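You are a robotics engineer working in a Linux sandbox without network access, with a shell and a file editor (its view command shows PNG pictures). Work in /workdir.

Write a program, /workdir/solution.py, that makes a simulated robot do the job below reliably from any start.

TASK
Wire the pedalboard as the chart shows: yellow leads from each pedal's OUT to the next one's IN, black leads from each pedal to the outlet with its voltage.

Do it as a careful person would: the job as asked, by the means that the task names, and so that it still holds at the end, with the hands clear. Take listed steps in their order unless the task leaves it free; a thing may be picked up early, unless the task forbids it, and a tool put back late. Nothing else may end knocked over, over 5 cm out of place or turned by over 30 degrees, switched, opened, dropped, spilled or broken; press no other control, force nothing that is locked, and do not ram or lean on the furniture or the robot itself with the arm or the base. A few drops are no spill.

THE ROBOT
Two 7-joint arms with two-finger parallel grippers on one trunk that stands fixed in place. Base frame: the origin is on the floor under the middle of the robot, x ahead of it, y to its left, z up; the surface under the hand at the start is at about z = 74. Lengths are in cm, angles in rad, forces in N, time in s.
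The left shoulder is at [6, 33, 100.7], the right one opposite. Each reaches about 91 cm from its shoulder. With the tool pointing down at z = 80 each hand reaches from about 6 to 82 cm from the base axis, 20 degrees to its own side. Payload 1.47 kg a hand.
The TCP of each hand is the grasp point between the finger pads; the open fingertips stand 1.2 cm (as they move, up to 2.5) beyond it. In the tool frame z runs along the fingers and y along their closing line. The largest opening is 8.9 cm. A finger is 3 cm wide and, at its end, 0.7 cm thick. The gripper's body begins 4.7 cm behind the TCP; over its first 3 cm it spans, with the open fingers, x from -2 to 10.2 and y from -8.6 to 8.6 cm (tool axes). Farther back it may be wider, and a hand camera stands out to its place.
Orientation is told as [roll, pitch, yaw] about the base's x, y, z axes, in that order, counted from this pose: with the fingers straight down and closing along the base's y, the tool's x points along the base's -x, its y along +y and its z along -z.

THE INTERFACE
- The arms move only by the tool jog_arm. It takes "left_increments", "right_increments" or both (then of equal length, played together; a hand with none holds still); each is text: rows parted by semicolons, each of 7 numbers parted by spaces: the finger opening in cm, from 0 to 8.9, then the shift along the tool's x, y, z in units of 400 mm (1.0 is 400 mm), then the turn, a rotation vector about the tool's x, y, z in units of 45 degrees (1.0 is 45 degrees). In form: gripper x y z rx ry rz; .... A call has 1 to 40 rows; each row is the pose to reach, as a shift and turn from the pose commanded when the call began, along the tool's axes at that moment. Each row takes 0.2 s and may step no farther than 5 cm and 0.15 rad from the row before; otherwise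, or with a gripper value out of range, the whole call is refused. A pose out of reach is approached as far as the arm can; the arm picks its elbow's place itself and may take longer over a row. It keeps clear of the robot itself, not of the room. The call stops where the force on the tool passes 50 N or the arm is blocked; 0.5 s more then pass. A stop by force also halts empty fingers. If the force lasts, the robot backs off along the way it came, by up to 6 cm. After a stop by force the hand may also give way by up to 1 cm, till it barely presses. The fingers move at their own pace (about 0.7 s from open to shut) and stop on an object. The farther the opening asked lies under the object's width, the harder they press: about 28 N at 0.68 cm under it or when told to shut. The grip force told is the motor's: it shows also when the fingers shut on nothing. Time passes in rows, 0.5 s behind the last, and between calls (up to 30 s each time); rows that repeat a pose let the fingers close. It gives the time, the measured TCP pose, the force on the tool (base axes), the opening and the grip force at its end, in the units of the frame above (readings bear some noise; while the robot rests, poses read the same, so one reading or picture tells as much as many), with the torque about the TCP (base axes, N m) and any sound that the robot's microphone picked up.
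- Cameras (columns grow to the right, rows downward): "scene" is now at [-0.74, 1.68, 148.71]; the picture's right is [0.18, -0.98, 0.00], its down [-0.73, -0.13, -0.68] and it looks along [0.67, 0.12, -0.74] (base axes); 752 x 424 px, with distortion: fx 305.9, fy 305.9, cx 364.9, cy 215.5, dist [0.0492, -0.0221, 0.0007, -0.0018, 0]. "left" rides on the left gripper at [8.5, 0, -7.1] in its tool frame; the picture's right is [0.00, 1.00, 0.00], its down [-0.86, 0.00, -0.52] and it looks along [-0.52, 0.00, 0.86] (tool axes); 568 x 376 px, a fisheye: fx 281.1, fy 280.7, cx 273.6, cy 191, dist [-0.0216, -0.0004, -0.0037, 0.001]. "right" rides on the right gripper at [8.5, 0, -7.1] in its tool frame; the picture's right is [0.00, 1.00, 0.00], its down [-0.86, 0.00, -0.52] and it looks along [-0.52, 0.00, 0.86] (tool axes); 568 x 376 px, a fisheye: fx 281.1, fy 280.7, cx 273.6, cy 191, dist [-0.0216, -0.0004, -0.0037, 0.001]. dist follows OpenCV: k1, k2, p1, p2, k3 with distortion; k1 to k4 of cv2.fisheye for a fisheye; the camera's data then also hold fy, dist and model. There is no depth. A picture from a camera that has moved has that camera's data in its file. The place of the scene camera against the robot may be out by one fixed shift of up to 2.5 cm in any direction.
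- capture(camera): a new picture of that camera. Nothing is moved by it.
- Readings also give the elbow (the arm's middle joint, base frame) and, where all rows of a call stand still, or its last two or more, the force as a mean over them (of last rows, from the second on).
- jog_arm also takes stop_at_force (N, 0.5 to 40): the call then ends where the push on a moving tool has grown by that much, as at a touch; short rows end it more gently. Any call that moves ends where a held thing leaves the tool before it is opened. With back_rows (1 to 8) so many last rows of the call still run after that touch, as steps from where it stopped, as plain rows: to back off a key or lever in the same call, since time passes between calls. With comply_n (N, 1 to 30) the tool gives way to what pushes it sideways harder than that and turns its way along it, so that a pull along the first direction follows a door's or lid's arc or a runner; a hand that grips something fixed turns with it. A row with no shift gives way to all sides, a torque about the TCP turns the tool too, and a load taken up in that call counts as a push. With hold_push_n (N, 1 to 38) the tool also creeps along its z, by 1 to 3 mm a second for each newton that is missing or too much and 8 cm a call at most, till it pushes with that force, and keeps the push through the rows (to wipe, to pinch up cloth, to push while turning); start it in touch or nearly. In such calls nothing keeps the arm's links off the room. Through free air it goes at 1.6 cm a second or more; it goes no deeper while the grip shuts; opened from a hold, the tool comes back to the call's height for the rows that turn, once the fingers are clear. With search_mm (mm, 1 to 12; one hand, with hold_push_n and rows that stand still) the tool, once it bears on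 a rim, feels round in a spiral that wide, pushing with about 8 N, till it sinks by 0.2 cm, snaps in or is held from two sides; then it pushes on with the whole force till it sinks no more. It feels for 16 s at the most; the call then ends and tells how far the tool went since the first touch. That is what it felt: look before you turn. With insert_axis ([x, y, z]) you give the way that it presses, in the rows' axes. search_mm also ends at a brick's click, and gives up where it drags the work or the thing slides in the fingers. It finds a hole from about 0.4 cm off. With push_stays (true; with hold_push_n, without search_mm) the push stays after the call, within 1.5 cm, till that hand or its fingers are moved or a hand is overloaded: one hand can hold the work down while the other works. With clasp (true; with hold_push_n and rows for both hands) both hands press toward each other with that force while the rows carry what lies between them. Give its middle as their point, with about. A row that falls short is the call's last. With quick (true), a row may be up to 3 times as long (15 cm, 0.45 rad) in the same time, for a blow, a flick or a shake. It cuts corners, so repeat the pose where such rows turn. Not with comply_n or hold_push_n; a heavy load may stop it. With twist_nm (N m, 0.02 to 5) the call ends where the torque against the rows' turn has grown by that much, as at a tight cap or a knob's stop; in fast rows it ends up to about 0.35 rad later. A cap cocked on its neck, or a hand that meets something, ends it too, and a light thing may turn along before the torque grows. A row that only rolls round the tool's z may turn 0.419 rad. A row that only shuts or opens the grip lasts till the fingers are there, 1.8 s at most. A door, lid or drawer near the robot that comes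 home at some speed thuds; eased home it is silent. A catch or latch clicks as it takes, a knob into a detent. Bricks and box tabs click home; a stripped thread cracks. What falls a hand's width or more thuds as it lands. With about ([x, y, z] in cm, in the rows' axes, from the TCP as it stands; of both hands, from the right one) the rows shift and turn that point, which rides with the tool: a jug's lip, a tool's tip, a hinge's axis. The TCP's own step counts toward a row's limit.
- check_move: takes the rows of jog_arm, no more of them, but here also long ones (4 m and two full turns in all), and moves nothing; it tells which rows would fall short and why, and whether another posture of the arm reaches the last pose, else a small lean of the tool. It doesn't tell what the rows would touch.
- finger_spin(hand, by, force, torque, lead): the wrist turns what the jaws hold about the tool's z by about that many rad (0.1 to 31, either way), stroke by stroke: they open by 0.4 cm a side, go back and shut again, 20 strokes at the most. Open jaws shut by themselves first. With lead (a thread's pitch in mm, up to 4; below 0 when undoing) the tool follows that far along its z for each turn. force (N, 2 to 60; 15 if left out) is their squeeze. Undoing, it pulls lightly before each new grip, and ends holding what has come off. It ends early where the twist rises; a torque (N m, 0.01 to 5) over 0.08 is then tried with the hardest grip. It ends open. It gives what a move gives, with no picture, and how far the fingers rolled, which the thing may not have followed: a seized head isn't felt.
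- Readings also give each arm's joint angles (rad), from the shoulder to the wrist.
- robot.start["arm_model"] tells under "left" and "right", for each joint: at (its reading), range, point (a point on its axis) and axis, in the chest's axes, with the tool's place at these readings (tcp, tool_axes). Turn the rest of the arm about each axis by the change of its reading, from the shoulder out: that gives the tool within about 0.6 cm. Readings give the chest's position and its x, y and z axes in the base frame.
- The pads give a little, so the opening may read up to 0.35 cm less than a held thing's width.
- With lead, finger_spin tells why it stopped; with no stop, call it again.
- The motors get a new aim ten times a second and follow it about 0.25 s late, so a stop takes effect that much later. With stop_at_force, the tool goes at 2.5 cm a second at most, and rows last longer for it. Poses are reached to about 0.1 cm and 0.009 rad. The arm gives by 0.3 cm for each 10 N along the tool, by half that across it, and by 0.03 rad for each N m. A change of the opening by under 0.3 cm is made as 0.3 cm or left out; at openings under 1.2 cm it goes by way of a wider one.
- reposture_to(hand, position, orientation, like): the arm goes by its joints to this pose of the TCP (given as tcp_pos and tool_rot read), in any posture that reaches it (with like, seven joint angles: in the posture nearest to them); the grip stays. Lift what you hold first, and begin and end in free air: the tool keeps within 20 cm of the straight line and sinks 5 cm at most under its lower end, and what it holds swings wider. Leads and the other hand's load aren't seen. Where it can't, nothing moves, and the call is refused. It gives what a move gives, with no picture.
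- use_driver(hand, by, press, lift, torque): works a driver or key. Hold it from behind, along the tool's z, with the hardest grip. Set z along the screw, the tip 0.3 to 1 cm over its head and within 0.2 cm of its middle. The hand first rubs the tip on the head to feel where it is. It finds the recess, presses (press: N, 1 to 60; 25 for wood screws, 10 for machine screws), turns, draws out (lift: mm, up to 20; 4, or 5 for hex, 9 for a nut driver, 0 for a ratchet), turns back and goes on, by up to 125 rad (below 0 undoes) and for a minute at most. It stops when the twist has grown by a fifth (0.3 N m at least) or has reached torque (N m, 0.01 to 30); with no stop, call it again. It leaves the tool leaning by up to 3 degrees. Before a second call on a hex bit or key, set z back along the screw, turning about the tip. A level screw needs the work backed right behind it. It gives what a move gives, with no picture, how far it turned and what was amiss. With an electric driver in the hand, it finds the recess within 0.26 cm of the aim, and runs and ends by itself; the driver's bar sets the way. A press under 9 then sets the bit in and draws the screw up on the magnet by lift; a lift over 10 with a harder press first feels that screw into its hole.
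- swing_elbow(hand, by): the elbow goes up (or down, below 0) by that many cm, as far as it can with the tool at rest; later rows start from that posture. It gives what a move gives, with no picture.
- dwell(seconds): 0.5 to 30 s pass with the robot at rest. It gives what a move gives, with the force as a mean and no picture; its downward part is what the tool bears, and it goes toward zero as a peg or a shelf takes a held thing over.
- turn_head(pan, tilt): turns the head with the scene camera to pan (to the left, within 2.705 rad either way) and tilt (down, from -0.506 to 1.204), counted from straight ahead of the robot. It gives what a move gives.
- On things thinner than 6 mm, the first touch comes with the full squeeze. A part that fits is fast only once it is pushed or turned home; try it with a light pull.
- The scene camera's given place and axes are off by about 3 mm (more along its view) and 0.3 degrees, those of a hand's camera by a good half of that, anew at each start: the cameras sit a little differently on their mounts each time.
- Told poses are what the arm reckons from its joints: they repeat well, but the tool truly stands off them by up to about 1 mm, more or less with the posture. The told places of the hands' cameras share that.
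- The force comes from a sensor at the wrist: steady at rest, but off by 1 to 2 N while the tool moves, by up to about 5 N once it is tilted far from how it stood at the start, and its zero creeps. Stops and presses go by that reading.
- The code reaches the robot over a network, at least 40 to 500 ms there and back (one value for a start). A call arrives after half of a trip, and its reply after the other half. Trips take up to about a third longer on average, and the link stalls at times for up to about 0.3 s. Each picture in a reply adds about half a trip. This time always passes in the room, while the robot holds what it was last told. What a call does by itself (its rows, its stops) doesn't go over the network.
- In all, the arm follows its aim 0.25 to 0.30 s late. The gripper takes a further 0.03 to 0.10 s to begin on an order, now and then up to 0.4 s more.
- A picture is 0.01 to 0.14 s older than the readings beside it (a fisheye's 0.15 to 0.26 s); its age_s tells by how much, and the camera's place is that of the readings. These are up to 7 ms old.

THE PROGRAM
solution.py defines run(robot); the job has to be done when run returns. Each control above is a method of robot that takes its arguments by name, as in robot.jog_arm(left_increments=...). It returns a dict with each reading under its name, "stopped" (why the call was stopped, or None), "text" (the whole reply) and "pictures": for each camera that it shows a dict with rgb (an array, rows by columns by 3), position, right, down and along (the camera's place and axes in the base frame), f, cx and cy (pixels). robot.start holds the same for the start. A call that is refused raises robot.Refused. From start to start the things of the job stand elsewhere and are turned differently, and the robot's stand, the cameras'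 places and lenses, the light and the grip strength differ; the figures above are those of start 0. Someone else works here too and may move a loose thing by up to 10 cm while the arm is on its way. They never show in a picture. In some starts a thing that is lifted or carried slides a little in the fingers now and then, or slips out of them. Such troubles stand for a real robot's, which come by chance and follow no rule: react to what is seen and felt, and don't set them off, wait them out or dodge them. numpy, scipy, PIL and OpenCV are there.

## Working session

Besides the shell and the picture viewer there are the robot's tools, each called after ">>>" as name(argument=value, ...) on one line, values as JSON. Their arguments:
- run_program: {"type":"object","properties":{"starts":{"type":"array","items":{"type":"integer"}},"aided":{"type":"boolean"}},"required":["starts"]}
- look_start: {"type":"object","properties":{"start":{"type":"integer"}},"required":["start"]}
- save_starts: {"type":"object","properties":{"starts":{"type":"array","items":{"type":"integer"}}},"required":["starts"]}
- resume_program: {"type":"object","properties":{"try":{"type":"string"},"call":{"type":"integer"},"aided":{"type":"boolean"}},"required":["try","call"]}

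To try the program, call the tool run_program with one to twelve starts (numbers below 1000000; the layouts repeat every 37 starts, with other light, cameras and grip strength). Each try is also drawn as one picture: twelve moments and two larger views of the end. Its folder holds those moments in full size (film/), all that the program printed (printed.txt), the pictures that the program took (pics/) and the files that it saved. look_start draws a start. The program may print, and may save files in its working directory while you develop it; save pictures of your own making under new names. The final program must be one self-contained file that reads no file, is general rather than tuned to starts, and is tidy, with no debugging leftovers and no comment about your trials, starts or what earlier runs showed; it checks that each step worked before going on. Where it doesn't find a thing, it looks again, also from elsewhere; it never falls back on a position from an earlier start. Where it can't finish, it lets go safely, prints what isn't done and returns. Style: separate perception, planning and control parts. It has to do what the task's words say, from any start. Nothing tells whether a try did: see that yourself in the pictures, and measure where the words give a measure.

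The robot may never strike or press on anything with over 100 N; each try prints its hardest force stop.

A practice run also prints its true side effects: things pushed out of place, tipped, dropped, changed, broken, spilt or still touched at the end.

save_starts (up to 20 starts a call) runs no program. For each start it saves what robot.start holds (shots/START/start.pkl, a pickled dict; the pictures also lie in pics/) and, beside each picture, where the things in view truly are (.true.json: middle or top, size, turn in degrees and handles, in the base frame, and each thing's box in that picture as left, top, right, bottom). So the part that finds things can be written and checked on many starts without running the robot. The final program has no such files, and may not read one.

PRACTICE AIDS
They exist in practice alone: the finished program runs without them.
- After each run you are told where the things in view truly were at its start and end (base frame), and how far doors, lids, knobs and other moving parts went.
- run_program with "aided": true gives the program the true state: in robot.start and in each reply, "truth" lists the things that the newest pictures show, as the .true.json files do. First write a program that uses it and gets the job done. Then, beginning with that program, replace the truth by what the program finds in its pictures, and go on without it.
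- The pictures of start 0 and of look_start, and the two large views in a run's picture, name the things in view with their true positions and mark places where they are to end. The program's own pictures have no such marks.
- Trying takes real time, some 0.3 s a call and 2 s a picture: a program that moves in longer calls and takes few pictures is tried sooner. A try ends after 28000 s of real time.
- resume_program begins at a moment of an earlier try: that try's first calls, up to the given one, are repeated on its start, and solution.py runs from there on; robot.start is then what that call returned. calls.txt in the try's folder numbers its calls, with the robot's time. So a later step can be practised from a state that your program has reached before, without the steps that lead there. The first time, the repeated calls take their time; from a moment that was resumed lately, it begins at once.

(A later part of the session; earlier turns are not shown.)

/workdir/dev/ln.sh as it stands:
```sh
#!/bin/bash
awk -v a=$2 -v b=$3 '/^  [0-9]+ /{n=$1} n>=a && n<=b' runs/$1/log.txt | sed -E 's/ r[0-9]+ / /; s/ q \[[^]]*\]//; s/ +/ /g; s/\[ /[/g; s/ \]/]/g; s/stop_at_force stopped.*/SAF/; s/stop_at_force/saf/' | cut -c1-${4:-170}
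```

```bash
cd /workdir; cat src/50_job.py
```

```text
# --------------------------------------------------------------------- the job


class Job:
    """Wires the chart lead by lead: one hand takes a plug to its socket while the other holds the board down."""
    ROUNDS, TRIES = 3, 16

    def __init__(self, robot):
        self.sounds = set()
        self.arms = {hand: Arm(robot, hand, self.sounds) for hand in HANDS}
        self.parked = set()
        self.board = self.table = None
        self.order = {link: link.place for link in CHART}
        self.taken, self.snapped = set(), set()
        self.bystanders = {link: [] for link in CHART}
        self.mate_sides = {}
        self.misses, self.tugs, self.landings = [], [], []

    # ---- moving about

    def go(self, arm, pose):
        """Bring this empty hand to a pose above the table, with the other one out of the way."""
        self.park(self.other(arm))
        self.parked.discard(arm.hand)
        arm.withdraw()
        above = within_reach(arm.shoulder, pose.risen(max(pose.at[2] - TABLE_Z, TRAVEL_RISE)))
        return arm.travel(above)

    def park(self, arm):
        if arm.hand not in self.parked:
            arm.withdraw()
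            arm.travel(Pose(arm.shoulder + [30.0, 19.0 * arm.side, 3.0], 0.5 * arm.side, 0.2))
            self.parked.add(arm.hand)

    def other(self, arm):
        return self.arms[HANDS[1 - HANDS.index(arm.hand)]]

    def nearest_arm(self, point):
        return min(self.arms.values(), key=lambda arm: np.linalg.norm(point - arm.shoulder))

    # ---- looking

    def look_from(self, pose):
        """The nearer arm, and its view from this pose."""
        arm = self.nearest_arm(pose.at)
        self.go(arm, pose)
        pose = within_reach(arm.shoulder, pose)
        if arm.opening < WIDE or not arm.is_at(pose):
            arm.move(pose, pose, opening=WIDE)
        return arm, arm.look()

    def find_board(self):
        looks = []
        for x, y in ((52, 30), (52, -15), (62, 8), (42, 8), (60, 45), (60, -35)):
            looks.append(self.look_from(Pose(np.array([x, y, TABLE_Z + 26.0]), 0.0, 0.55)))
            rough = spot_board([view for _, view in looks]) if len(looks) > 1 else None
            if rough and any([self.track_board(*look, guess=rough, within=3.0) for look in looks]):
                return True
        return False

    def track_board(self, arm, view, guess=None, within=1.3):
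        """Take the board's pose from this arm's view, if it shows it this near to where it was thought to be."""
        guess = guess or self.board
        fit, v = fit_board(view, guess), guess.local(view.position)[1]
        if not fit or np.linalg.norm(fit[0].point(0, v) - guess.point(0, v)) > within:
            log('BOARD None', fit)  #DEV
            return False
        log('BOARD', np.array([fit[0].x, fit[0].y, 100 * fit[0].heading]), fit[1])  #DEV
        self.board = fit[0]
        arm.setbacks.append(fit[1])
        return True

    def survey(self, u, v):
        """A map of the table from above this place; a board that shows to have been moved is found anew."""
        _, view = self.look_from(Pose(self.board.point(u, v, 25.5), self.board.heading, 0.33))
        if shows_moved(view, self.board):
            log('MOVED')  #DEV
            self.find_board()
        self.table = TableMap(view, self.board)
        return self.table

    def loose_plugs(self, table, kind):
        """The plugs in the view that are not the seated ones."""
        seated = table.view.flatten(np.reshape([table.board.point(u, SOCKETS[socket], SOCKET_RISE)
                                                for socket in self.taken for u in (-1.3, -2.6)], (-1, 3)), table.Z)
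        return [plug for plug in table.plugs(kind)
                if np.all(np.linalg.norm(seated - plug.middle, axis=1) > (1.2 if plug.score > 0.85 else 2.0))]

    def best_grasp(self, table, plug, socket):
        grasps = [plan_grasp(table, plug, socket, arm, self.taken) for arm in self.arms.values()]
        grasps = [grasp for grasp in grasps if grasp]
        for grasp in grasps:
            grasp.cost += 0.004 * np.linalg.norm(plug.middle - self.arms[grasp.hand].shoulder) + self.missed(plug)
        return min(grasps, key=lambda grasp: grasp.cost, default=None)

    def missed(self, plug):
        return sum(plug.is_like(miss) for miss in self.misses)

    # ---- one lead

    def wire(self, link):
        """Seat both ends of one lead; a lead whose second end keeps failing is drawn out and begun anew."""
        failures = searches = 0
        for _ in range(self.TRIES):
            if 'pop' in self.sounds:
                self.secure(link)
            empty = [socket for socket in link.sockets if socket not in self.taken]
            log('LINK', link.sockets, 'attempt', _, 'empty', empty); log_state(self)  #DEV
            if not empty or searches == 2:
                return
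            anchor = next(iter(set(link.sockets) - set(empty)), None)
            if not anchor:
                searches += not self.first_end(link)
            elif failures < 7:
                failures += 1 if self.second_end(link, anchor, empty[0]) else 2
            else:
                failures = 0
                self.begin_anew(link, anchor)

    def first_end(self, link):
        """Work toward seating one plug of a loose lead of the right kind; False if none is to be seen."""
        place, side = self.order[link], np.sign(link.place) or 1
        spots = [(-21, place), (-21, place + 16), (-21, place - 16)] if link.kind is PATCH else [(-13, place)]
        for u, v in spots + [(-4, 35 * side), (-22, 26 * side), (-20, 0), (-13, -30 * side), (-4, -35 * side)]:
            table = self.survey(u, v)
            plugs = [plug for plug in self.loose_plugs(table, link.kind) if plug.score > 0.65]
            choices = [self.rate_first(table, link, plug, plugs) for plug in plugs if plug.range < 48]
            choices = sorted(filter(None, choices), key=lambda choice: choice[0])
            if choices:
                break
        else:
            self.find_board()
            return False
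        cost, plug, twin, grasp, hoist = choices[0]
        log('FIRST', len(plugs), np.array(table.board.local(plug.middle)), plug.heading, 'twin', twin and np.array(table.board.local(twin.middle)), 'cost', cost, grasp and (grasp.hand, grasp.socket, grasp.crowding, grasp.direct), [round(float(c[0]), 1) for c in choices])  #DEV
        self.bystanders[link] = [other for other in plugs if other not in (plug, twin)]
        if not grasp or self.missed(plug) > 1:
            path, _ = table.follow(link.kind, plug.tail, plug.heading + np.pi)
            leashes = BOOT + BARREL / 2 + 0.5 * np.arange(len(path))
            self.misses.append(plug)
            if self.tug(table, link.kind, plug, path, leashes, shifted_lays(table, plug, path)) or not grasp:
                return True
        self.place(grasp, None, hoist)
        return True

    def rate_first(self, table, link, plug, plugs):
        """The cost of beginning the link with this plug; with it the plug, its twin, the grasp and whether to hoist.

        Of the power leads, the one nearest the board goes first, before finished cords cover it.
        A lead lies in a U. If the turn to its socket opens the U, the twin stays on the bare table;
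        if it closes it, the twin swings round toward the board.
        """
        twin = find_twin(table, plug, plugs)
        unfinished = any(len(self.taken & set(other.sockets)) == 1 for other in CHART if other.kind is link.kind)
        if unfinished and not twin:
            return None
        twin_side = np.sign((twin.middle - plug.middle) @ ahead(plug.heading + np.pi / 2)) if twin else 0.0
        socket = link.sockets[1] if link.kind is PATCH and twin_side > 0 else link.sockets[0]
        grasp = self.best_grasp(table, plug, socket)
        ends = [plug, twin] if twin else [plug]
        hoist = runs_under_board(table, ends)
        u, v = table.board.local(np.mean([end.middle for end in ends], axis=0))
        if link.kind is PATCH:
            cost = 0.3 * abs(v - self.order[link]) + 1.0 * hoist
        else:
            hoist |= u > -6 or np.linalg.norm(plug.middle - table.board.socket(socket)) < 20
            cost = 0.2 * abs(v) + 6.0 * ramp(-v * np.sign(link.place), 0, 15)
        cost += 2.0 * (not twin) + 3.0 * ramp(plug.score, 0.85, 0.65)
        if grasp:
            closing = ramp(twin_side * (table.board.heading - grasp.pose.heading), 0.3, 1.2)
            cost += grasp.cost + 2.0 * closing * (not hoist)
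        else:
            pinches = [tug for arm in self.arms.values() for tug in plug_pinches(table, plug, arm, self.taken)]
            cost += min([8.0] + [tug.cost for tug in pinches]) + (3.0 if link.kind is PATCH else 0.4) + self.missed(plug)
        return cost, plug, twin, grasp, hoist

    def second_end(self, link, anchor, socket):
        """Work toward seating the other plug of the lead in the anchor socket; False if there is no way to."""
        kind = link.kind
        table, path, plug = self.find_mate(link, anchor)
        grasp = plug and self.best_grasp(table, plug, socket)
        log('  grasp', grasp and (grasp.hand, grasp.crowding, grasp.direct, grasp.cost))  #DEV
        if not grasp or self.missed(plug) > (grasp.crowding < 2 * CROWDED):
            arcs = np.linspace(0, kind.cord, len(path)) if plug else 0.5 * np.arange(len(path))
            lays = swung_lays(table.board, kind, anchor, path, arcs)
            if self.tug(table, kind, plug, path, kind.cord + BOOT + BARREL / 2 - arcs, lays):
                return True
        if grasp:
            self.place(grasp, table.board.tail(anchor), False)
        return bool(grasp)

    def find_mate(self, link, anchor):
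        """Look for the other end of the seated lead: gives a view, the cord's path in it, and the plug or None."""
        kind, v, guesses = link.kind, SOCKETS[anchor], []
        side = self.mate_sides.get(anchor, np.sign(v))
        for u, shift in ((-20, 3 if kind is PATCH else 11), (-12, 16), (-23, -10), (-26, 8)):
            table = self.survey(u, v + side * shift)
            doubt, path, plug = rate_mates(table, kind, anchor, self.loose_plugs(table, kind), self.bystanders[link])
            guesses.append((doubt, table, path, plug))
            if doubt <= 0:
                break
        if min(guess[0] for guess in guesses) > 36:
            self.find_board()
        return min(guesses, key=lambda guess: guess[0])[1:]

    # ---- one plug

    def place(self, grasp, tether, hoist):
        """Pick the plug up and seat it; tether is where its cord's other end is fast, if it is."""
        arm = self.arms[grasp.hand]
        held = self.pick(arm, grasp)
        if not held:
            self.misses.append(grasp.plug)
            arm.withdraw()
        elif grasp.direct:
            self.deliver(arm, held, grasp.socket, tether, hoist)
        else:
            self.set_down(arm, held, grasp.socket, tether)

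    def deliver(self, arm, held, socket, tether, hoist):
        """Take the held plug to its socket and seat it; else lay it down and see whether the board has moved."""
        if self.carry(arm, held, socket, tether, hoist):
            view = arm.look()
            seen = self.check_hold(arm, held, view)
            if not seen:
                arm.let_go(held.kind)
                return
            if self.track_board(arm, view) and self.insert(arm, seen, socket):
                return
        self.set_down(arm, held, socket, tether)
        self.find_board()

    def pick(self, arm, grasp):
        """Look again from just above the plug, then take it; gives the hold, or None."""
        self.go(arm, grasp.pose)
        if not arm.move(grasp.pose.risen(HOVER_RISE), opening=2.8):
            return None
        table = TableMap(arm.look(), self.board)
        plug = table.find_again(grasp.plug)
        close = plug and plan_grasp(table, plug, grasp.socket, arm, self.taken)
        log('HOVER', [] if not plug else (plug.shoulder - grasp.plug.shoulder, round(plug.heading - grasp.plug.heading, 2), round(plug.score, 2)), close and (close.crowding, close.opening, close.pose.tilt))  #DEV
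        if not close:
            return None
        run, crowding = plan_run_in(table, close, arm, self.taken)
        if not self.missed(grasp.plug) and (crowding > CROWDED or shows_moved(table.view, self.board)):
            return None
        pose = replace(close.pose, heading=grasp.pose.heading + wrap(close.pose.heading - grasp.pose.heading))
        if not arm.come_round(pose, close.opening, run):
            return None
        arm.grip(0.0)
        shoulder = (plug.shoulder - arm.pose.at) @ arm.axes
        held = Held(plug.kind, np.array([shoulder[0], arm.camera_bias, shoulder[2]]), arm.pose.tilt)
        held = self.check_hold(arm, held, arm.look())
        if not held or not 1.72 < held.shoulder[0] < 3.0:
            arm.let_go(plug.kind)
            return None
        return held

    @staticmethod
    def check_hold(arm, held, view):
        """The hold as this view of the hand's camera shows it, or None if the plug is not in the fingers."""
        seen = abs(arm.gap - 2 * held.kind.radius) < 0.25 and measure_held(view, held)
        log('HOLD', arm.gap, held.shoulder, np.array(seen))  #DEV
        if not seen:
            return None
        arm.sightings.append(held.shoulder[1] + seen[1])
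        shoulder = held.shoulder + seen[0] * held.way
        shoulder[1] = arm.camera_bias
        return Held(held.kind, shoulder, held.tilt)

    def carry(self, arm, held, socket, tether, hoist):
        """Take the held plug to just before and above its socket, ready to stop if the cord snags."""
        board, start = self.board, arm.pose
        u, goal = board.local(start.at)[0], SOCKETS[socket]
        before = held.pose_for(board.point(-held.kind.pin - 2.6, goal, CARRY_RISE), board.heading)
        log('CARRY hoist', hoist)  #DEV
        if hoist:
            return self.hoist(arm, held.kind) and self.lay_out(arm, held.kind, socket, before)
        path = [start.risen(before.at[2] - TABLE_Z)]
        if u > -7:
            path.append(path[0].moved(-(u + 8) * ahead(board.heading)))
        if tether is None:
            path.append(held.pose_for(board.point(-11, goal, CARRY_RISE), board.heading))
        return arm.move(*path, before, step=0.5, stop_at_force=5.0 if tether is not None else 8.0)

    def hoist(self, arm, kind):
        """Lift the held lead until it hangs free, hauling it out if it catches; False if it stays caught."""
        arm.move(*plan_lift(self.board, kind, arm.shoulder, arm.pose), step=0.5, stop_at_force=4.0)
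        if not arm.stopped:
            return True
        log('HAUL')  #DEV
        arm.move(*plan_haul(self.board, kind, arm.shoulder, arm.pose), step=0.5, stop_at_force=8.0)
        arm.move(plan_lift(self.board, kind, arm.shoulder, arm.pose)[-1], step=0.5, stop_at_force=8.0)
        return not arm.stopped

    def lay_out(self, arm, kind, socket, before):
        """Bring the hanging lead down to this pose, leaving its other plug on bare table."""
        landing = plan_landing(self.table, kind, socket, arm.shoulder, self.landings)
        log('LANDING', np.array(self.board.local(landing)))  #DEV
        self.landings.append(landing)
        self.mate_sides[socket] = np.sign(self.board.local(landing)[1] - SOCKETS[socket])
        over, *arc = laying_arc(kind, arm.shoulder, landing, before)
        arm.move(over, over, over, over, step=0.5, stop_at_force=8.0)
        return arm.move(*arc, step=0.5, stop_at_force=8.0)

    def insert(self, arm, held, socket):
        """Seat the held plug while the other hand holds the board down; False if it is still in the fingers."""
        self.sounds.discard('snap')
        entered = self.steady(self.other(arm), socket) and self.enter(arm, held, socket)
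        if entered:
            self.taken.add(socket)
            self.seat(arm, held, socket)
            arm.let_go(held.kind)
        self.park(self.other(arm))
        return entered

    def steady(self, helper, socket):
        self.parked.discard(helper.hand)
        for pose in plan_steadying(self.board, socket, helper.shoulder)[:2]:
            log('STEADY', np.array(self.board.local(pose.at)), pose.heading, pose.tilt)  #DEV
            helper.withdraw()
            helper.travel(within_reach(helper.shoulder, pose.risen(TRAVEL_RISE)))
            if helper.touch_down(pose):
                return True
        return False

    def push(self, arm, home, kind, force):
        """Push the plug toward home with the board held down, unless it has snapped in already."""
        helper = self.other(arm)
        if 'snap' not in self.sounds:
            helper.press_down(-ahead(home.heading))
            arm.push_home(home, kind.pin, force)
            helper.relax()
        log('INSERT', self.sounds, 'off', arm.pose.at - home.at, 'tilt', arm.pose.tilt - home.tilt, 'yaw', arm.pose.heading - home.heading)  #DEV

    def enter(self, arm, held, socket):
        """Push the pin into the socket, feeling round for its mouth if need be; else come away and give False."""
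        board, pin = self.board, held.kind.pin
        inward, home = ahead(board.heading), held.pose_for(board.socket(socket), board.heading)
        near = home.moved(-(pin + 0.6) * inward)
        arm.move(near.risen(arm.pose.at[2] - TABLE_Z), step=2.0)
        for search in (0, 4, 8):
            arm.move(near, step=0.5, stop_at_force=8.0)
            if not arm.is_at(near):
                break
            arm.settle(near)
            arm.move(home.moved(-0.4 * pin * inward), step=0.2, stop_at_force=7.0)
            if search:
                arm.jog([arm.pose] * 3, hold_push_n=9, search_mm=search, insert_axis=held.way.tolist(),
                        about=(held.shoulder + pin * held.way).tolist())
            self.push(arm, home, held.kind, 32.0)
            if 'snap' in self.sounds or (home.at - arm.pose.at) @ inward < pin - 0.35:
                return True
            arm.move(arm.pose.moved(-0.8 * inward), step=0.5)
        arm.move(arm.pose.moved(-1.0 * inward), arm.pose.moved(-1.0 * inward + 4.0 * UP), step=1.5)
        return False

    def seat(self, arm, held, socket, forces=(36.0, 42.0, 46.0)):
        """Until the entered plug has snapped in, look again, grip it anew and push with the next of these forces."""
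        kind, helper = held.kind, self.other(arm)
        held = hold_for(kind, held.tilt, GRIP_BACK - 0.2, arm.camera_bias)
        for force in forces:
            if 'snap' in self.sounds:
                break
            arm.grip(2 * kind.radius + 0.7)
            if not self.track_board(arm, arm.look(), within=3.0):
                self.track_board(helper, helper.look(), within=3.0)
            home = held.pose_for(self.board.socket(socket), self.board.heading)
            arm.move(home.moved(-0.6 * ahead(home.heading)), step=1.0)
            arm.rest = arm.read('force')
            arm.grip(0.0)
            if arm.gap < kind.radius:
                self.taken.discard(socket)
                return
            self.push(arm, home, kind, force)
        if 'snap' in self.sounds:
            self.snapped.add(socket)

    def set_down(self, arm, held, socket, tether):
        """Lay the held plug on bare table, where a hand that reaches its socket can take it anew."""
        board = self.board
        shoulders = [arm.shoulder, self.nearest_arm(board.socket(socket)).shoulder]
        spot = plan_set_down(self.table, arm.pose.at, shoulders, tether is not None and (tether, held.kind.cord - 7))
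        log('SETDOWN', np.array(board.local(spot)))  #DEV
        pose = held.pose_for(spot + 1.3 * ahead(board.heading) + held.kind.radius * UP, board.heading)
        height = CARRY_RISE + FINGER_REACH
        arm.move(arm.pose.risen(height), pose.risen(height), step=0.5, stop_at_force=8.0)
        arm.lower(arm.pose.risen(pose.at[2] - TABLE_Z + 0.1), 5.0)
        arm.let_go(held.kind)

    def tug(self, table, kind, plug, path, leashes, lays):
        """Bring a plug that can't be taken where it lies onto bare table; False if there is no way."""
        def cost(tug):
            return tug.cost + sum(1.5 * (np.linalg.norm(tug.pinch.at - old.pinch.at) < 2.5)
                                  + 1.5 * (np.linalg.norm(tug.goal.at - old.goal.at) < 4.0) for old in self.tugs)

        tug = min((tug for arm in self.arms.values()
                   for tug in plan_tugs(table, kind, plug, path, leashes, lays, arm, self.taken)),
                  key=cost, default=None)
        log('TUG', tug and (tug.hand, np.array(table.board.local(tug.pinch.at)), np.array(table.board.local(tug.goal.at)), tug.pinch.heading, tug.goal.heading, tug.cost, tug.pinch.tilt, 'PLUG' * bool(tug.plug)))  #DEV
        if not tug:
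            return False
        self.tugs.append(tug)
        arm = self.arms[tug.hand]
        self.go(arm, tug.pinch)
        pinch = self.line_up(arm, kind, tug)
        if pinch and arm.lower(pinch.moved(-0.15 * UP), 3.0) < 1.5:
            arm.grip(0.0)
            arm.move(arm.pose.risen(4.5), tug.goal.risen(4.5), tug.goal.moved(0.4 * UP), step=0.5, stop_at_force=5.0)
            arm.grip(3.5)
        arm.withdraw()
        return True

    def line_up(self, arm, kind, tug):
        """Move in above the plug or the cord, which may arch over the table; gives the pinch on it, or None."""
        pinch = tug.pinch
        for _ in range(3):
            arm.move(pinch.risen(HOVER_RISE), opening=tug.opening)
            table = TableMap(arm.look(), self.board)
            if tug.plug:
                seen = table.find_again(tug.plug)
                log('  SHIFT', seen and seen.middle - tug.plug.middle)  #DEV
                return seen and pinch.moved(seen.middle - tug.plug.middle)
            shift = table.cord_beside(kind, pinch.risen(kind.cord_radius).at, pinch.heading)
            log('  SHIFT', shift)  #DEV
            if shift is None:
                return None
            pinch = pinch.moved(shift)
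            if np.linalg.norm(shift) < 0.8:
                return None if hits_board(pinch, tug.opening, self.board, self.taken) else pinch
        return None

    # ---- seated plugs

    def reach_for(self, socket, kind):
        """Bring open fingers round the plug in this socket, and the other hand onto the board; gives arm and hold."""
        arm = self.nearest_arm(self.board.socket(socket))
        held = hold_for(kind, 0.1, GRIP_BACK, arm.camera_bias)
        above = held.pose_for(self.board.point(-4.0, SOCKETS[socket], CARRY_RISE + 2.0), self.board.heading)
        self.go(arm, above)
        arm.move(above, opening=2 * kind.radius + 0.9)
        if self.track_board(arm, arm.look()) and self.steady(self.other(arm), socket):
            pose = held.pose_for(self.board.point(-0.2, SOCKETS[socket], SOCKET_RISE), self.board.heading)
            arm.move(pose.risen(arm.pose.at[2] - TABLE_Z))
            if arm.lower(pose) < 0.3:
                return arm, held
        return arm, None

    def secure(self, link):
        """After a plug was heard to come loose: see which are left, and push those of this lead home again."""
        self.sounds.clear()
        self.inspect()
        for socket in sorted(self.taken & set(link.sockets)):
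            self.sounds.discard('snap')
            arm, held = self.reach_for(socket, link.kind)
            if held:
                self.seat(arm, held, socket)
            arm.let_go(link.kind)

    def begin_anew(self, link, anchor):
        """Draw the seated plug out, lift its lead free of whatever holds it, and seat it again."""
        arm, held = self.reach_for(anchor, link.kind)
        helper, inward = self.other(arm), ahead(self.board.heading)
        log('ANEW', anchor, bool(held))  #DEV
        drawn = None
        if held:
            arm.grip(0.0)
            helper.press_down(inward)
            arm.move(arm.pose.moved(-(link.kind.pin + 2.0) * inward), step=0.4)
            helper.relax()
            drawn = self.check_hold(arm, held, arm.look())
            self.sounds.discard('snap')
        if drawn:
            self.sounds.clear()
            self.taken.discard(anchor)
            self.snapped.discard(anchor)
            self.park(helper)
            self.deliver(arm, drawn, anchor, None, True)
            return
        if held and 'pop' not in self.sounds and self.steady(helper, anchor):
            self.seat(arm, held, anchor, forces=(28.0,))
        arm.let_go(link.kind)

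    # ---- the whole board

    def inspect(self):
        """Look down on the row of plugs, and strike off those that two views show to be missing."""
        for place in (17.0, 0.0, -17.0):
            missing = [(socket, link.kind) for link in CHART for socket in link.sockets
                       if socket in self.taken and abs(SOCKETS[socket] - place) < 8.5]
            for u, rise in ((-6.5, 16.0), (-4.0, 20.0)):
                if missing:
                    arm, view = self.look_from(Pose(self.board.point(u, place, rise), self.board.heading, 0.55))
                    if not self.track_board(arm, view):
                        self.find_board()
                    missing = [(socket, kind) for socket, kind in missing if not shows_seated(view, self.board, socket, kind)]
                    log('NOT SEATED', missing) if missing else 0  #DEV
            self.taken -= {socket for socket, _ in missing}

    def left_over(self):
        return [link for link in self.order if not self.taken >= set(link.sockets)]

    def choose_order(self):
        plugs = self.loose_plugs(self.survey(-21, 4), PATCH)
        self.order = plan_order(self.board, [plug for plug in plugs if plug.score > 0.65])
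        log('ORDER', len(plugs), [(l.sockets[0], round(float(v))) for l, v in self.order.items()][:3])  #DEV

    def wire_all(self):
        for _ in range(self.ROUNDS):
            for link in self.left_over():
                self.wire(link)
            self.inspect()
            if not self.left_over():
                break
        log('END'); [self.survey(-17, v) for v in (12, -12)]  #DEV

    def finish(self):
        """Take the hands away, and tell what is not done."""
        for arm in self.arms.values():
            self.park(arm)
        for link in self.left_over():
            print(f'Not done: the {link.kind.name} lead from {link.sockets[0]} to {link.sockets[1]}.')
        for socket in sorted(self.taken - self.snapped):
            print(f'The plug in {socket} was not heard to snap home.')


def run(robot):
    job = Job(robot)
    if job.find_board():
        job.choose_order()
        job.wire_all()
    else:
        print('The pedalboard was not found.')
    job.finish()
```

```bash
cd /workdir; cat src/30_plan.py
```

```text
# -------------------------------------------------------------------- planning

CARRY_RISE, HOVER_RISE, CLEAR_RISE, TRAVEL_RISE = 8.5, 9.5, 12.5, 19.0
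LEAST_MARGIN, CROWDED, HANDS_APART = 1.5, 0.07, 16.4
GRIP_BACK, HANGING_TILT = 2.2, 0.6


def reach_margin(shoulder, pose):
    """How far the wrist is inside the shell that the arm reaches."""
    fingers = pose.axes[:, 2]
    way = shoulder - (pose.at - 24.7 * fingers)
    span = np.hypot(np.linalg.norm(np.cross(way, fingers)) - 7.6, way @ fingers)
    return min(64.9 - span, span - 12.0)


def reach_cost(shoulder, *poses):
    margin = min(reach_margin(shoulder, pose) for pose in poses)
    return np.inf if margin < LEAST_MARGIN else 0.3 * ramp(margin, 5.0, LEAST_MARGIN)


def within_reach(shoulder, pose):
    """The nearest pose at this height that the arm reaches with ease."""
    outward = ahead(bearing(pose.at - shoulder))
    for shift in sorted(np.arange(-40, 20.0), key=abs):
        if reach_margin(shoulder, pose.moved(shift * outward)) > 2.5:
            return pose.moved(shift * outward)
    return pose


def unwound(shoulder, at, heading):
    """This heading, with the whole turns that keep the wrist within its range."""
    azimuth = bearing(at - shoulder)
    return azimuth + wrap(heading - azimuth)


def hits_board(pose, opening, board, taken):
    """Whether the gripper at this pose would touch the board, a pedal or a seated plug."""
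    half = opening / 2
    outline = [(1.6, half + 0.7, 2.5), (1.6, half + 1.2, 1.8), (1.6, half + 1.3, 0.0), (1.6, half + 1.9, -1.4),
               (1.5, 4.6, -2.6), (1.5, 5.8, -3.8)]
    parts = [box_corners((-x, 0, x), np.linspace(-y, y, 7), (z,)) for x, y, z in outline]
    parts.append(box_corners(np.linspace(-3.0, 10.2, 8), np.linspace(-7, 7, 9), (-4.7,)))
    points = pose.at + np.concatenate(parts) @ pose.axes.T
    (u, v), rise, spare = board.local(points), points[:, 2] - TABLE_Z, 0.5
    over = board.distance(points) < spare + 0.3
    hit = (over & (rise < PEDAL_RISE + spare)) | (over & (u > 2.0) & (rise < KNOB_RISE + spare))
    for socket in taken:
        hit |= (u > -BARREL - BOOT - spare) & (u < 0) & (abs(v - SOCKETS[socket]) < 1.1) & (rise < SOCKET_RISE + 1.1)
    return hit.any()


def plan_order(board, plugs):
    """The links in the order of work, each with the place along the board at which to look for its lead.

    The patch leads, whose loose plugs these are, are used from left to right as they lie,
    but a link whose finished loop would cover the next lead waits until that one is used.
    """
    us, vs = board.local(np.reshape([plug.middle for plug in plugs], (-1, 3)))
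    places = np.percentile(vs, (100, 50, 0)) if len(plugs) > 4 else [1.3 * link.place for link in PATCH_LINKS]

    def covers(link, place):
        return np.any((us > -16) & (vs < place - 5) & (vs > SOCKETS[link.sockets[1]] - 3.5))

    return dict(sorted(zip(PATCH_LINKS, places), key=lambda pair: covers(*pair))
                + [(link, 30 * np.sign(link.place)) for link in POWER_LINKS])


def plan_steadying(board, socket, shoulder):
    """Poses, best first, at which the hand of this shoulder bears on a bare top while the other works at the socket."""
    poses = []
    for u, v in BARE_TOPS:
        apart, touch = np.sign(shoulder[1]) * (v - SOCKETS[socket]), board.point(u, v, PEDAL_RISE)
        for tilt in np.arange(0.1, 0.9, 0.1) if apart > HANDS_APART else ():
            pose = Pose(touch, bearing(touch - shoulder), tilt)
            pose = pose.moved(-pose.axes @ [-1.2, 0.0, FINGER_REACH])
            if reach_margin(shoulder, pose.moved(5.0 * UP)) > 3.0:
                poses.append((0.1 * apart + 0.6 * max(18.0 - apart, 0) + 2 * tilt, pose))
                break
    return [pose for _, pose in sorted(poses, key=lambda pair: pair[0])]


@dataclass
class Grasp:
    """One way to take a plug; direct if the same hand can also seat it."""
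    hand: str
    plug: Plug
    socket: str
    pose: Pose
    opening: float
    crowding: float
    direct: bool
    cost: float


def hold_for(kind, tilt, back, aside):
    """The hold with the fingertips just off the table and the pads' middle so far back from the shoulder."""
    lift = 0.06 + 1.2 * np.sin(tilt)
    held = Held(kind, np.array([0.0, aside, FINGER_REACH - (kind.radius - lift) / np.cos(tilt)]), tilt)
    held.shoulder = held.shoulder + back * held.way
    return held


def plan_grasp(table, plug, socket, arm, taken):
    """This arm's best way to take the plug for that socket, or None."""
    board, kind, grasps = table.board, plug.kind, []
    heading = unwound(arm.shoulder, plug.middle, plug.heading)
    steadied = 0.0 if plan_steadying(board, socket, arm.shoulder * [1, -1, 1]) else np.inf
    for tilt, back, (slack, shift) in itertools.product((0.1, 0.25), (GRIP_BACK, 2.5),
                                                        ((1.2, 0.0), (0.8, 0.0), (1.0, 0.2), (1.0, -0.2))):
        held, opening = hold_for(kind, tilt, back, arm.camera_bias), 2 * kind.radius + slack
        aside = shift * ahead(heading + np.pi / 2)
        pose = held.pose_for(plug.shoulder + aside, heading)
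        cost = reach_cost(arm.shoulder, pose)
        if np.isinf(cost) or hits_board(pose, opening, board, taken):
            continue
        onward = steadied + reach_cost(arm.shoulder, held.pose_for(board.socket(socket), board.heading))
        crowding = table.crowding(plug.along(-back), heading, kind.radius + 0.4, opening / 2 + 0.85, shift)
        cost += min(onward, 2.5) + 12 * crowding + 2 * tilt + 0.3 * back - 0.2 * slack + 0.2 * abs(shift) - 0.62
        grasps.append(Grasp(arm.hand, plug, socket, pose, opening, crowding, np.isfinite(onward), cost))
    return min(grasps, key=lambda grasp: grasp.cost, default=None)


def plan_run_in(table, grasp, arm, taken):
    """How far ahead of the grasp the fingers are to come down, to slide back from there; and the crowding there.

    From above the plug, a cord that arches over it shows behind it. Sliding fingers push such a cord away.
    """
    plug, options = grasp.plug, []
    for run in (0.0, 2.4, 3.8):
        landing = grasp.pose.moved(run * ahead(plug.heading))
        if not run or is_free(landing, grasp.opening, table.board, arm, taken):
            under, behind = (table.crowding(plug.along(run - GRIP_BACK - back), plug.heading, plug.kind.radius + 0.4,
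                                            grasp.opening / 2 + 0.85, 0.0) for back in (0.0, 2.0))
            under = under if run else grasp.crowding
            options.append((under + 0.5 * behind + 0.012 * run, run, under))
    log('  RUNIN', np.array(options).round(2).tolist())  #DEV
    return min(options)[1:]


def cord_costs(table, plug, plugs):
    """The other plugs that show clearly, each with the cost of following this plug's cord to it."""
    others = [other for other in plugs if other is not plug and other.score > 0.65]
    _, reached = table.follow(plug.kind, plug.tail, plug.heading + np.pi, others)
    return {other: cost for other, (cost, _) in zip(others, reached)}


def find_twin(table, plug, plugs):
    """The other plug of a loose lead: the one its cord runs to, else the one that lies beside it."""
    costs = {other: min(cost, 9 + 2 * abs(np.linalg.norm(other.middle - plug.middle) - 4.0)
                        + 2 * abs((other.middle - plug.middle) @ ahead(plug.heading))
                        + 4 * abs(wrap(other.heading - plug.heading)))
             for other, cost in cord_costs(table, plug, plugs).items()}
    return min(costs, key=costs.get) if min(costs.values(), default=np.inf) < 16 else None


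def rate_mates(table, kind, anchor, plugs, bystanders):
    """What one view tells of the other end of the lead in the anchor socket, as (doubt, cord's path, plug or None).

    A plug is the mate if the cord leads to it far better than to any other loose plug. It is the mate too
    if there is one plug more within the cord's reach than the bystanders account for, and it fits best by far.
    """
    tail = table.board.tail(anchor)
    near, expected = ([plug for plug in group if np.linalg.norm(plug.tail - tail) < kind.cord + 2]
                      for group in (plugs, bystanders))
    shown, reached = table.follow(kind, tail, table.board.heading + np.pi, near)
    merits = [min([25.0, *cord_costs(table, plug, plugs).values()]) - min(cost, 25.0)
              - 10 * any(plug.is_like(other) for other in bystanders) - 10 * ramp(plug.score, 0.75, 0.55)
              for plug, (cost, _) in zip(near, reached)]
    log('  MATES', len(shown) / 2, 'expected', len(expected), [(np.array(table.board.local(p.middle)).round(1).tolist(), round(float(p.heading), 1), round(float(p.score), 2), round(float(c), 1), round(float(m), 1)) for p, (c, _), m in zip(near, reached, merits)])  #DEV
    guesses = [(40 - 0.25 * len(shown), shown, None)]
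    if near:
        best, (second, first) = np.argmax(merits), sorted(merits + [-np.inf])[-2:]
        cost, path = reached[best]
        surplus = sum(plug.score > 0.75 for plug in near) > len(expected)
        if first > 10 and first > second + 4:
            guesses.append((0.0, path, near[best]))
        elif surplus and first > -5 and first > second + 10:
            guesses.append((min(cost, 22) - 14, path if cost < 60 else shown, near[best]))
        elif first > -5 and cost < 22:
            guesses.append((cost + 8, path, None))
    return min(guesses, key=lambda guess: guess[0])


def runs_under_board(table, ends):
    """Whether the cord of these plugs runs under the board, where it may lie round a foot."""
    paths = [table.follow(end.kind, end.tail, end.heading + np.pi)[0] for end in ends]
    paths = [path[:int(2 * ends[0].kind.cord / len(ends))] for path in paths]
    lost = [path[-1] + 3.0 * ahead(bearing(path[-1] - path[-4])) for path in paths if 4 < len(path) < 28]
    return table.board.distance(np.vstack(paths + lost)).min() < 1.0


def open_ground(table, points):
    """How well a plug could be taken at each of these places: 0 at best, else below."""
    from_leads, from_edge = (table.read(layer, points) for layer in table.room)
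    from_board = table.board.distance(points)
    return (np.minimum(from_leads - 3.5, 0) + np.minimum(from_board - 10, 0) * 0.6
            + np.minimum(from_edge - 6, 0) * ramp(from_board, 5, 7))


def spots_before(board):
    return board.point(*box_corners(np.arange(-26, -7.0), np.arange(-42, 43.0), (0,))[:, :2].T)


def plan_set_down(table, near, shoulders, tether=None):
    """A bare spot near this one within reach of all these shoulders, and within a tether (point, length)."""
    spots = spots_before(table.board)
    score = open_ground(table, spots) + 0.5 * open_ground(table, spots + 2.5 * ahead(table.board.heading))
    score -= 0.05 * np.linalg.norm((spots - near)[:, :2], axis=1)
    for shoulder in shoulders:
        distance = np.linalg.norm((spots - shoulder)[:, :2], axis=1)
        score -= np.maximum(distance - 65, 0) + np.maximum(30 - distance, 0)
    if tether:
        score -= 2 * np.maximum(np.linalg.norm(spots - tether[0], axis=1) - tether[1], 0)
    return spots[score.argmax()]


def plan_lift(board, kind, shoulder, start):
    """The poses that take a held lead out from the board and up over the table until it hangs free."""
    u, v = board.local(start.at)
    up = start.risen(10.0)
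    high = replace(start, at=board.point(-18, np.clip(v, -28, 28), kind.cord + 8))
    return [up, within_reach(shoulder, up.moved(-max(u + 17, 0) * ahead(board.heading))), within_reach(shoulder, high)]


def plan_haul(board, kind, shoulder, start):
    """The poses that lower a lead caught under the board, and draw it out flat by its whole length."""
    v = board.local(start.at)[1]
    hauls = [Pose(board.point(0, v, 15.0) - (kind.cord + 3) * ahead(board.heading + np.sign(v) * swing),
                  board.heading, start.tilt) for swing in np.arange(0, 1.2, 0.1)]
    far = next((pose for pose in hauls if reach_margin(shoulder, pose) > 4 and np.hypot(*pose.at[:2]) > 28), hauls[-1])
    return [start.risen(min(start.at[2] - TABLE_Z, 15.0)), within_reach(shoulder, far)]


def plan_landing(table, kind, socket, shoulder, tried):
    """Where the lower plug of a hanging lead is to touch down: on bare table, a cord's length from the socket."""
    spots, tail = spots_before(table.board), table.board.tail(socket)
    score = np.mean([open_ground(table, spots + share * (tail - spots)) for share in (0.0, 0.15, 0.3)], axis=0)
    score -= 0.5 * abs(np.linalg.norm(spots - tail, axis=1) - (kind.cord - 1))
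    score -= 0.3 * abs(table.board.local(spots)[0] + 19)
    score -= 0.3 * np.maximum(np.linalg.norm((spots - shoulder)[:, :2], axis=1) - 62, 0)
    for spot in tried:
        score -= 2.0 * ramp(np.linalg.norm(spots - spot, axis=1), 6, 2)
    return spots[score.argmax()]


def laying_arc(kind, shoulder, landing, goal):
    """The poses that lay a hanging lead out from the landing to the goal, taut, so that it can't fold up."""
    over = Pose(landing + (kind.cord + 8) * UP, goal.heading, HANGING_TILT)
    span = np.linalg.norm((goal.at - landing)[:2])
    arc = [over.toward(goal, share).risen(np.sqrt(max((kind.cord + 6 - 5 * share) ** 2 - (share * span) ** 2, 150)))
           for share in (0.25, 0.5, 0.75, 0.9)]
    return [within_reach(shoulder, pose) for pose in [over] + arc] + [goal]


@dataclass
class Lay:
    """A new way for a cord to lie: the place and the turn for each point of its path, and its plug's place."""
    points: np.ndarray
    turns: np.ndarray
    plug: np.ndarray


def run_of(path):
    """The heading at each point of a path, counting whole turns."""
    return np.unwrap(bearing(np.gradient(ndimage.gaussian_filter1d(path, 1.5, axis=0, mode='nearest'), axis=0)))


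def shifted_lays(table, plug, path):
    """A loose lead moved as it is, so that this plug comes to other places."""
    spots = spots_before(table.board)
    apart = np.linalg.norm(spots - plug.middle, axis=1)
    best = np.argsort(0.1 * apart + 9 * (apart < 5) - open_ground(table, spots))[:150:5]
    return [Lay(path + spot - plug.middle, np.zeros(len(path)), spot) for spot in spots[best]]


def swung_lays(board, kind, anchor, path, arcs):
    """A lead with one plug seated, led straight out and then round a wide bend, which it keeps by itself."""
    steps, outward = np.arange(0, kind.cord + BOOT + BARREL / 2, 0.5), board.heading + np.pi
    index, run = np.minimum(np.round(2 * arcs).astype(int), len(steps) - 1), run_of(path)
    bent, lays = run - run[0] + wrap(run[0] - outward), []
    for share, side, swing in itertools.product((0.3, 0.45, 0.55), (-1, 1), np.radians(np.arange(50, 131, 20))):
        bend = side * swing * ramp(steps - share * kind.cord, -5, 5)
        points = board.point(-BARREL - BOOT, SOCKETS[anchor]) + 0.47 * np.cumsum(ahead(outward + bend), axis=0)
        lays.append(Lay(points[index], bend[index] - bent, points[-1]))
    return lays


@dataclass
class Tug:
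    """Where to pinch a cord, or else a plug, and where to take it, so that the plug comes to lie on bare table."""
    hand: str
    pinch: Pose
    opening: float
    cost: float
    plug: Plug = None
    goal: Pose = None


def pinch_at(point, heading, tilt=0.0):
    """The pose with the fingertips on the table at this place."""
    tips = Pose(point, heading, tilt).risen(1.2 * abs(np.sin(tilt)))
    return tips.moved(-FINGER_REACH * tips.axes[:, 2])


def is_free(pose, opening, board, arm, taken):
    return (abs(pose.heading - bearing(pose.at - arm.shoulder)) < 3.15
            and np.isfinite(reach_cost(arm.shoulder, pose)) and not hits_board(pose, opening, board, taken))


def cord_pinches(table, kind, path, leashes, arm, taken):
    """This arm's pinches on a cord whose path's points are so far from its plug, each with its point's index."""
    run, pinches = run_of(path), []
    for k in np.flatnonzero((leashes > 4.5) & (leashes < kind.cord - 8))[::2]:
        point = table.view.flatten(path[k], TABLE_Z + kind.cord_radius)
        cost = 30 * table.crowding(point, run[k], kind.cord_radius + 0.45, 1.8, 0.0) + 0.2 * leashes[k]
        if table.read(table.room[1], point[None])[0] > 0.8:
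            pinches += [(Tug(arm.hand, pinch_at(point, heading), 2.2, cost), k)
                        for heading in wrap(run[k]) + np.pi * np.arange(-2, 3)]
    return [(tug, k) for tug, k in pinches if is_free(tug.pinch, tug.opening, table.board, arm, taken)]


def plug_pinches(table, plug, arm, taken):
    """This arm's best pinches on a plug, anywhere on its barrel and with the hand leaning as it has to."""
    opening, pinches = 2 * plug.kind.radius + 1.0, []
    for heading in plug.heading + np.pi * np.arange(-2, 3):
        options = []
        for back, tilt in itertools.product((3.0, 2.2, 1.3, 0.4, -0.4), (0.0, 0.25, -0.25, 0.45)):
            pinch = pinch_at(plug.along(-back), heading, tilt)
            if is_free(pinch, opening, table.board, arm, taken):
                crowding = table.crowding(plug.along(-back), heading, plug.kind.radius + 0.4, opening / 2 + 0.85, 0.0)
                options.append(Tug(arm.hand, pinch, opening, 1.0 + 30 * crowding + abs(tilt) + 0.2 * abs(back - 1.3), plug))
        pinches += sorted(options, key=lambda tug: tug.cost)[:2]
    return pinches


def plan_tugs(table, kind, plug, path, leashes, lays, arm, taken):
    """This arm's tugs on a lead, by its cord or by the plug if that is known, toward one of the lays."""
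    grounds, tugs = open_ground(table, np.array([lay.plug for lay in lays])), []
    pinches = cord_pinches(table, kind, path, leashes, arm, taken)
    pinches += [(tug, -1) for tug in plug_pinches(table, plug, arm, taken)] if plug else []
    for (tug, k), (lay, ground) in itertools.product(pinches, zip(lays, grounds)):
        goal = pinch_at(lay.plug if tug.plug else lay.points[k], tug.pinch.heading + lay.turns[k], tug.pinch.tilt)
        turn, travel = abs(lay.turns[k]), np.linalg.norm(goal.at - tug.pinch.at)
        cost = tug.cost - ground + 0.2 * turn + 3 * max(turn - 2.6, 0) + 0.05 * travel * bool(tug.plug)
        if is_free(goal, tug.opening, table.board, arm, taken):
            tugs.append(replace(tug, goal=goal, cost=cost + 0.01 * np.linalg.norm(tug.pinch.at - arm.shoulder)))
    return tugs
```

```bash
cd /workdir; dev/ln.sh 028_start31 414 422 220; echo; dev/ln.sh 028_start36 51 59 220; echo; dev/ln.sh 028_start34 246 254 220; python -m dev.t_end 028_start19 028_start31 028_start36 028_start34
```

```text
 415 r travel0 t891 [65.61 -5.43 93.01] err [0.13 0.14 0.01] h0.43/0.43 tilt0.096 F [-0.7 0.5 -1.] gap 8.88 
 416 r jog3 t893 [65.34 -5.62 86.55] err [-0.14 -0.05 -0.06] h0.43/0.43 tilt0.105 F [-0.3 0.5 -1.] gap 0.00 
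 417 r jog1 t895 [65.49 -5.59 84.97] err [0.01 -0.02 0.06] h0.43/0.43 tilt0.101 F [-0.4 0.5 -1.3] gap 0.00 
 418 r jog5 t896 [65.49 -5.6 83.59] err [0.01 -0.03 0.68] h0.43/0.43 tilt0.101 F [-0.1 0.7 -0.9] gap 0.00 SAF
 419 l jog1 t898 [52.21 14.89 84.65] err [-0.03 -0.06 0.02] h0.02/0.02 tilt0.096 F [0.2 0.3 -0.3] gap 1.20 
 420 l jog8 t900 [52.24 15.01 80.74] err [-0. 0.06 -0.07] h0.01/0.02 tilt0.105 F [0.6 0.1 -0.1] gap 1.20 saf 
 421 l jog7 t903 [53.23 14.94 80.82] err [-0.21 -0.03 0.01] h0.02/0.02 tilt0.094 F [-0.5 0.1 -0.6] gap 1.20 SAF
 422 r nudge3 t905 [65.41 -5.62 83.63] err [1.12 0.26 3.05] h0.43/0.00 tilt0.138 F [3.8 -1. 30.4] gap 0.00 
 PUSH 0.61 [-1.1 0. -0.5] -0.01 0.00 1.20 other [-0.6 0.5 -0.8]

 52 r travel0 t114 [71.44 8.6 92.96] err [-0.05 0.09 -0.04] h0.57/0.57 tilt0.401 F [-0.3 -1.4 -1.] gap 8.89 
 53 r jog3 t116 [71.56 8.46 86.87] err [0.07 -0.05 0.1] h0.56/0.57 tilt0.403 F [-0.4 -1.2 -0.8] gap 0.00 
 54 r jog1 t117 [71.45 8.45 85.02] err [-0.04 -0.06 -0.05] h0.57/0.57 tilt0.393 F [-0.6 -1.5 -1.] gap 0.00 
 55 r jog4 t119 [71.43 8.6 83.8] err [-0.06 0.09 0.73] h0.57/0.57 tilt0.396 F [-0.3 -1.1 0.3] gap 0.00 SAF
 56 l jog2 t120 [61.94 27.77 84.46] err [0.03 -0.07 -0.04] h-0.04/-0.04 tilt0.101 F [0. -0.1 -0.1] gap 1.40 
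 57 l jog8 t122 [61.9 27.85 80.8] err [-0.01 0.01 0.02] h-0.04/-0.04 tilt0.105 F [0.2 0.1 -0.1] gap 1.40 saf 
 58 l jog13 t126 [64.16 27.82 80.77] err [-0.15 0.07 -0.01] h-0.04/-0.04 tilt0.094 F [-5.6 1.4 1.8] gap 1.40 saf 
 59 r nudge3 t128 [71.23 8.62 83.8] err [0.97 0.33 3.02] h0.57/0.00 tilt0.443 F [5.5 0.1 23.] gap 0.00 
 PUSH 1.36 [-5.8 1.3 1.9] -0.01 -0.00 1.40 other [-0.6 -1.3 -0.9]

 247 l travel0 t411 [74.44 -3.69 93.06] err [0.05 0.12 0.06] h-0.49/-0.49 tilt0.398 F [1.4 0.3 0.1] gap 8.88 
 248 l jog3 t413 [74.37 -3.93 86.74] err [-0.02 -0.12 -0.03] h-0.50/-0.49 tilt0.405 F [1.3 0.2 0.] gap 0.00 
 249 l jog1 t414 [74.33 -3.81 85.06] err [-0.06 -0. -0.01] h-0.49/-0.49 tilt0.396 F [0.8 0.4 0.1] gap 0.00 
 250 l jog4 t416 [74.46 -3.79 83.86] err [0.07 0.02 0.79] h-0.49/-0.49 tilt0.398 F [1. 0.7 1.6] gap 0.00 SAF
 251 r jog1 t417 [63.66 -21.35 84.36] err [-0.04 -0.05 -0.08] h-0.02/-0.02 tilt0.098 F [0.3 0.8 -0.6] gap 1.41 
 252 r jog8 t419 [63.77 -21.26 80.75] err [0.07 0.04 0.06] h-0.02/-0.02 tilt0.101 F [0.8 0.8 0.4] gap 1.41 saf 
 253 r jog12 t422 [65.55 -21.34 80.65] err [-0.55 0.01 -0.04] h-0.02/-0.02 tilt0.101 F [3.8 1.2 -1.8] gap 1.41 SAF
 254 l nudge3 t424 [74.22 -3.85 83.88] err [0.95 -0.37 3.03] h-0.49/0.00 tilt0.448 F [9.3 -1.8 23.1] gap 0.00 
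 PUSH 1.75 [3. 0.4 -2.2] 0.00 -0.00 1.41 other [1.3 0.2 0.3]
```

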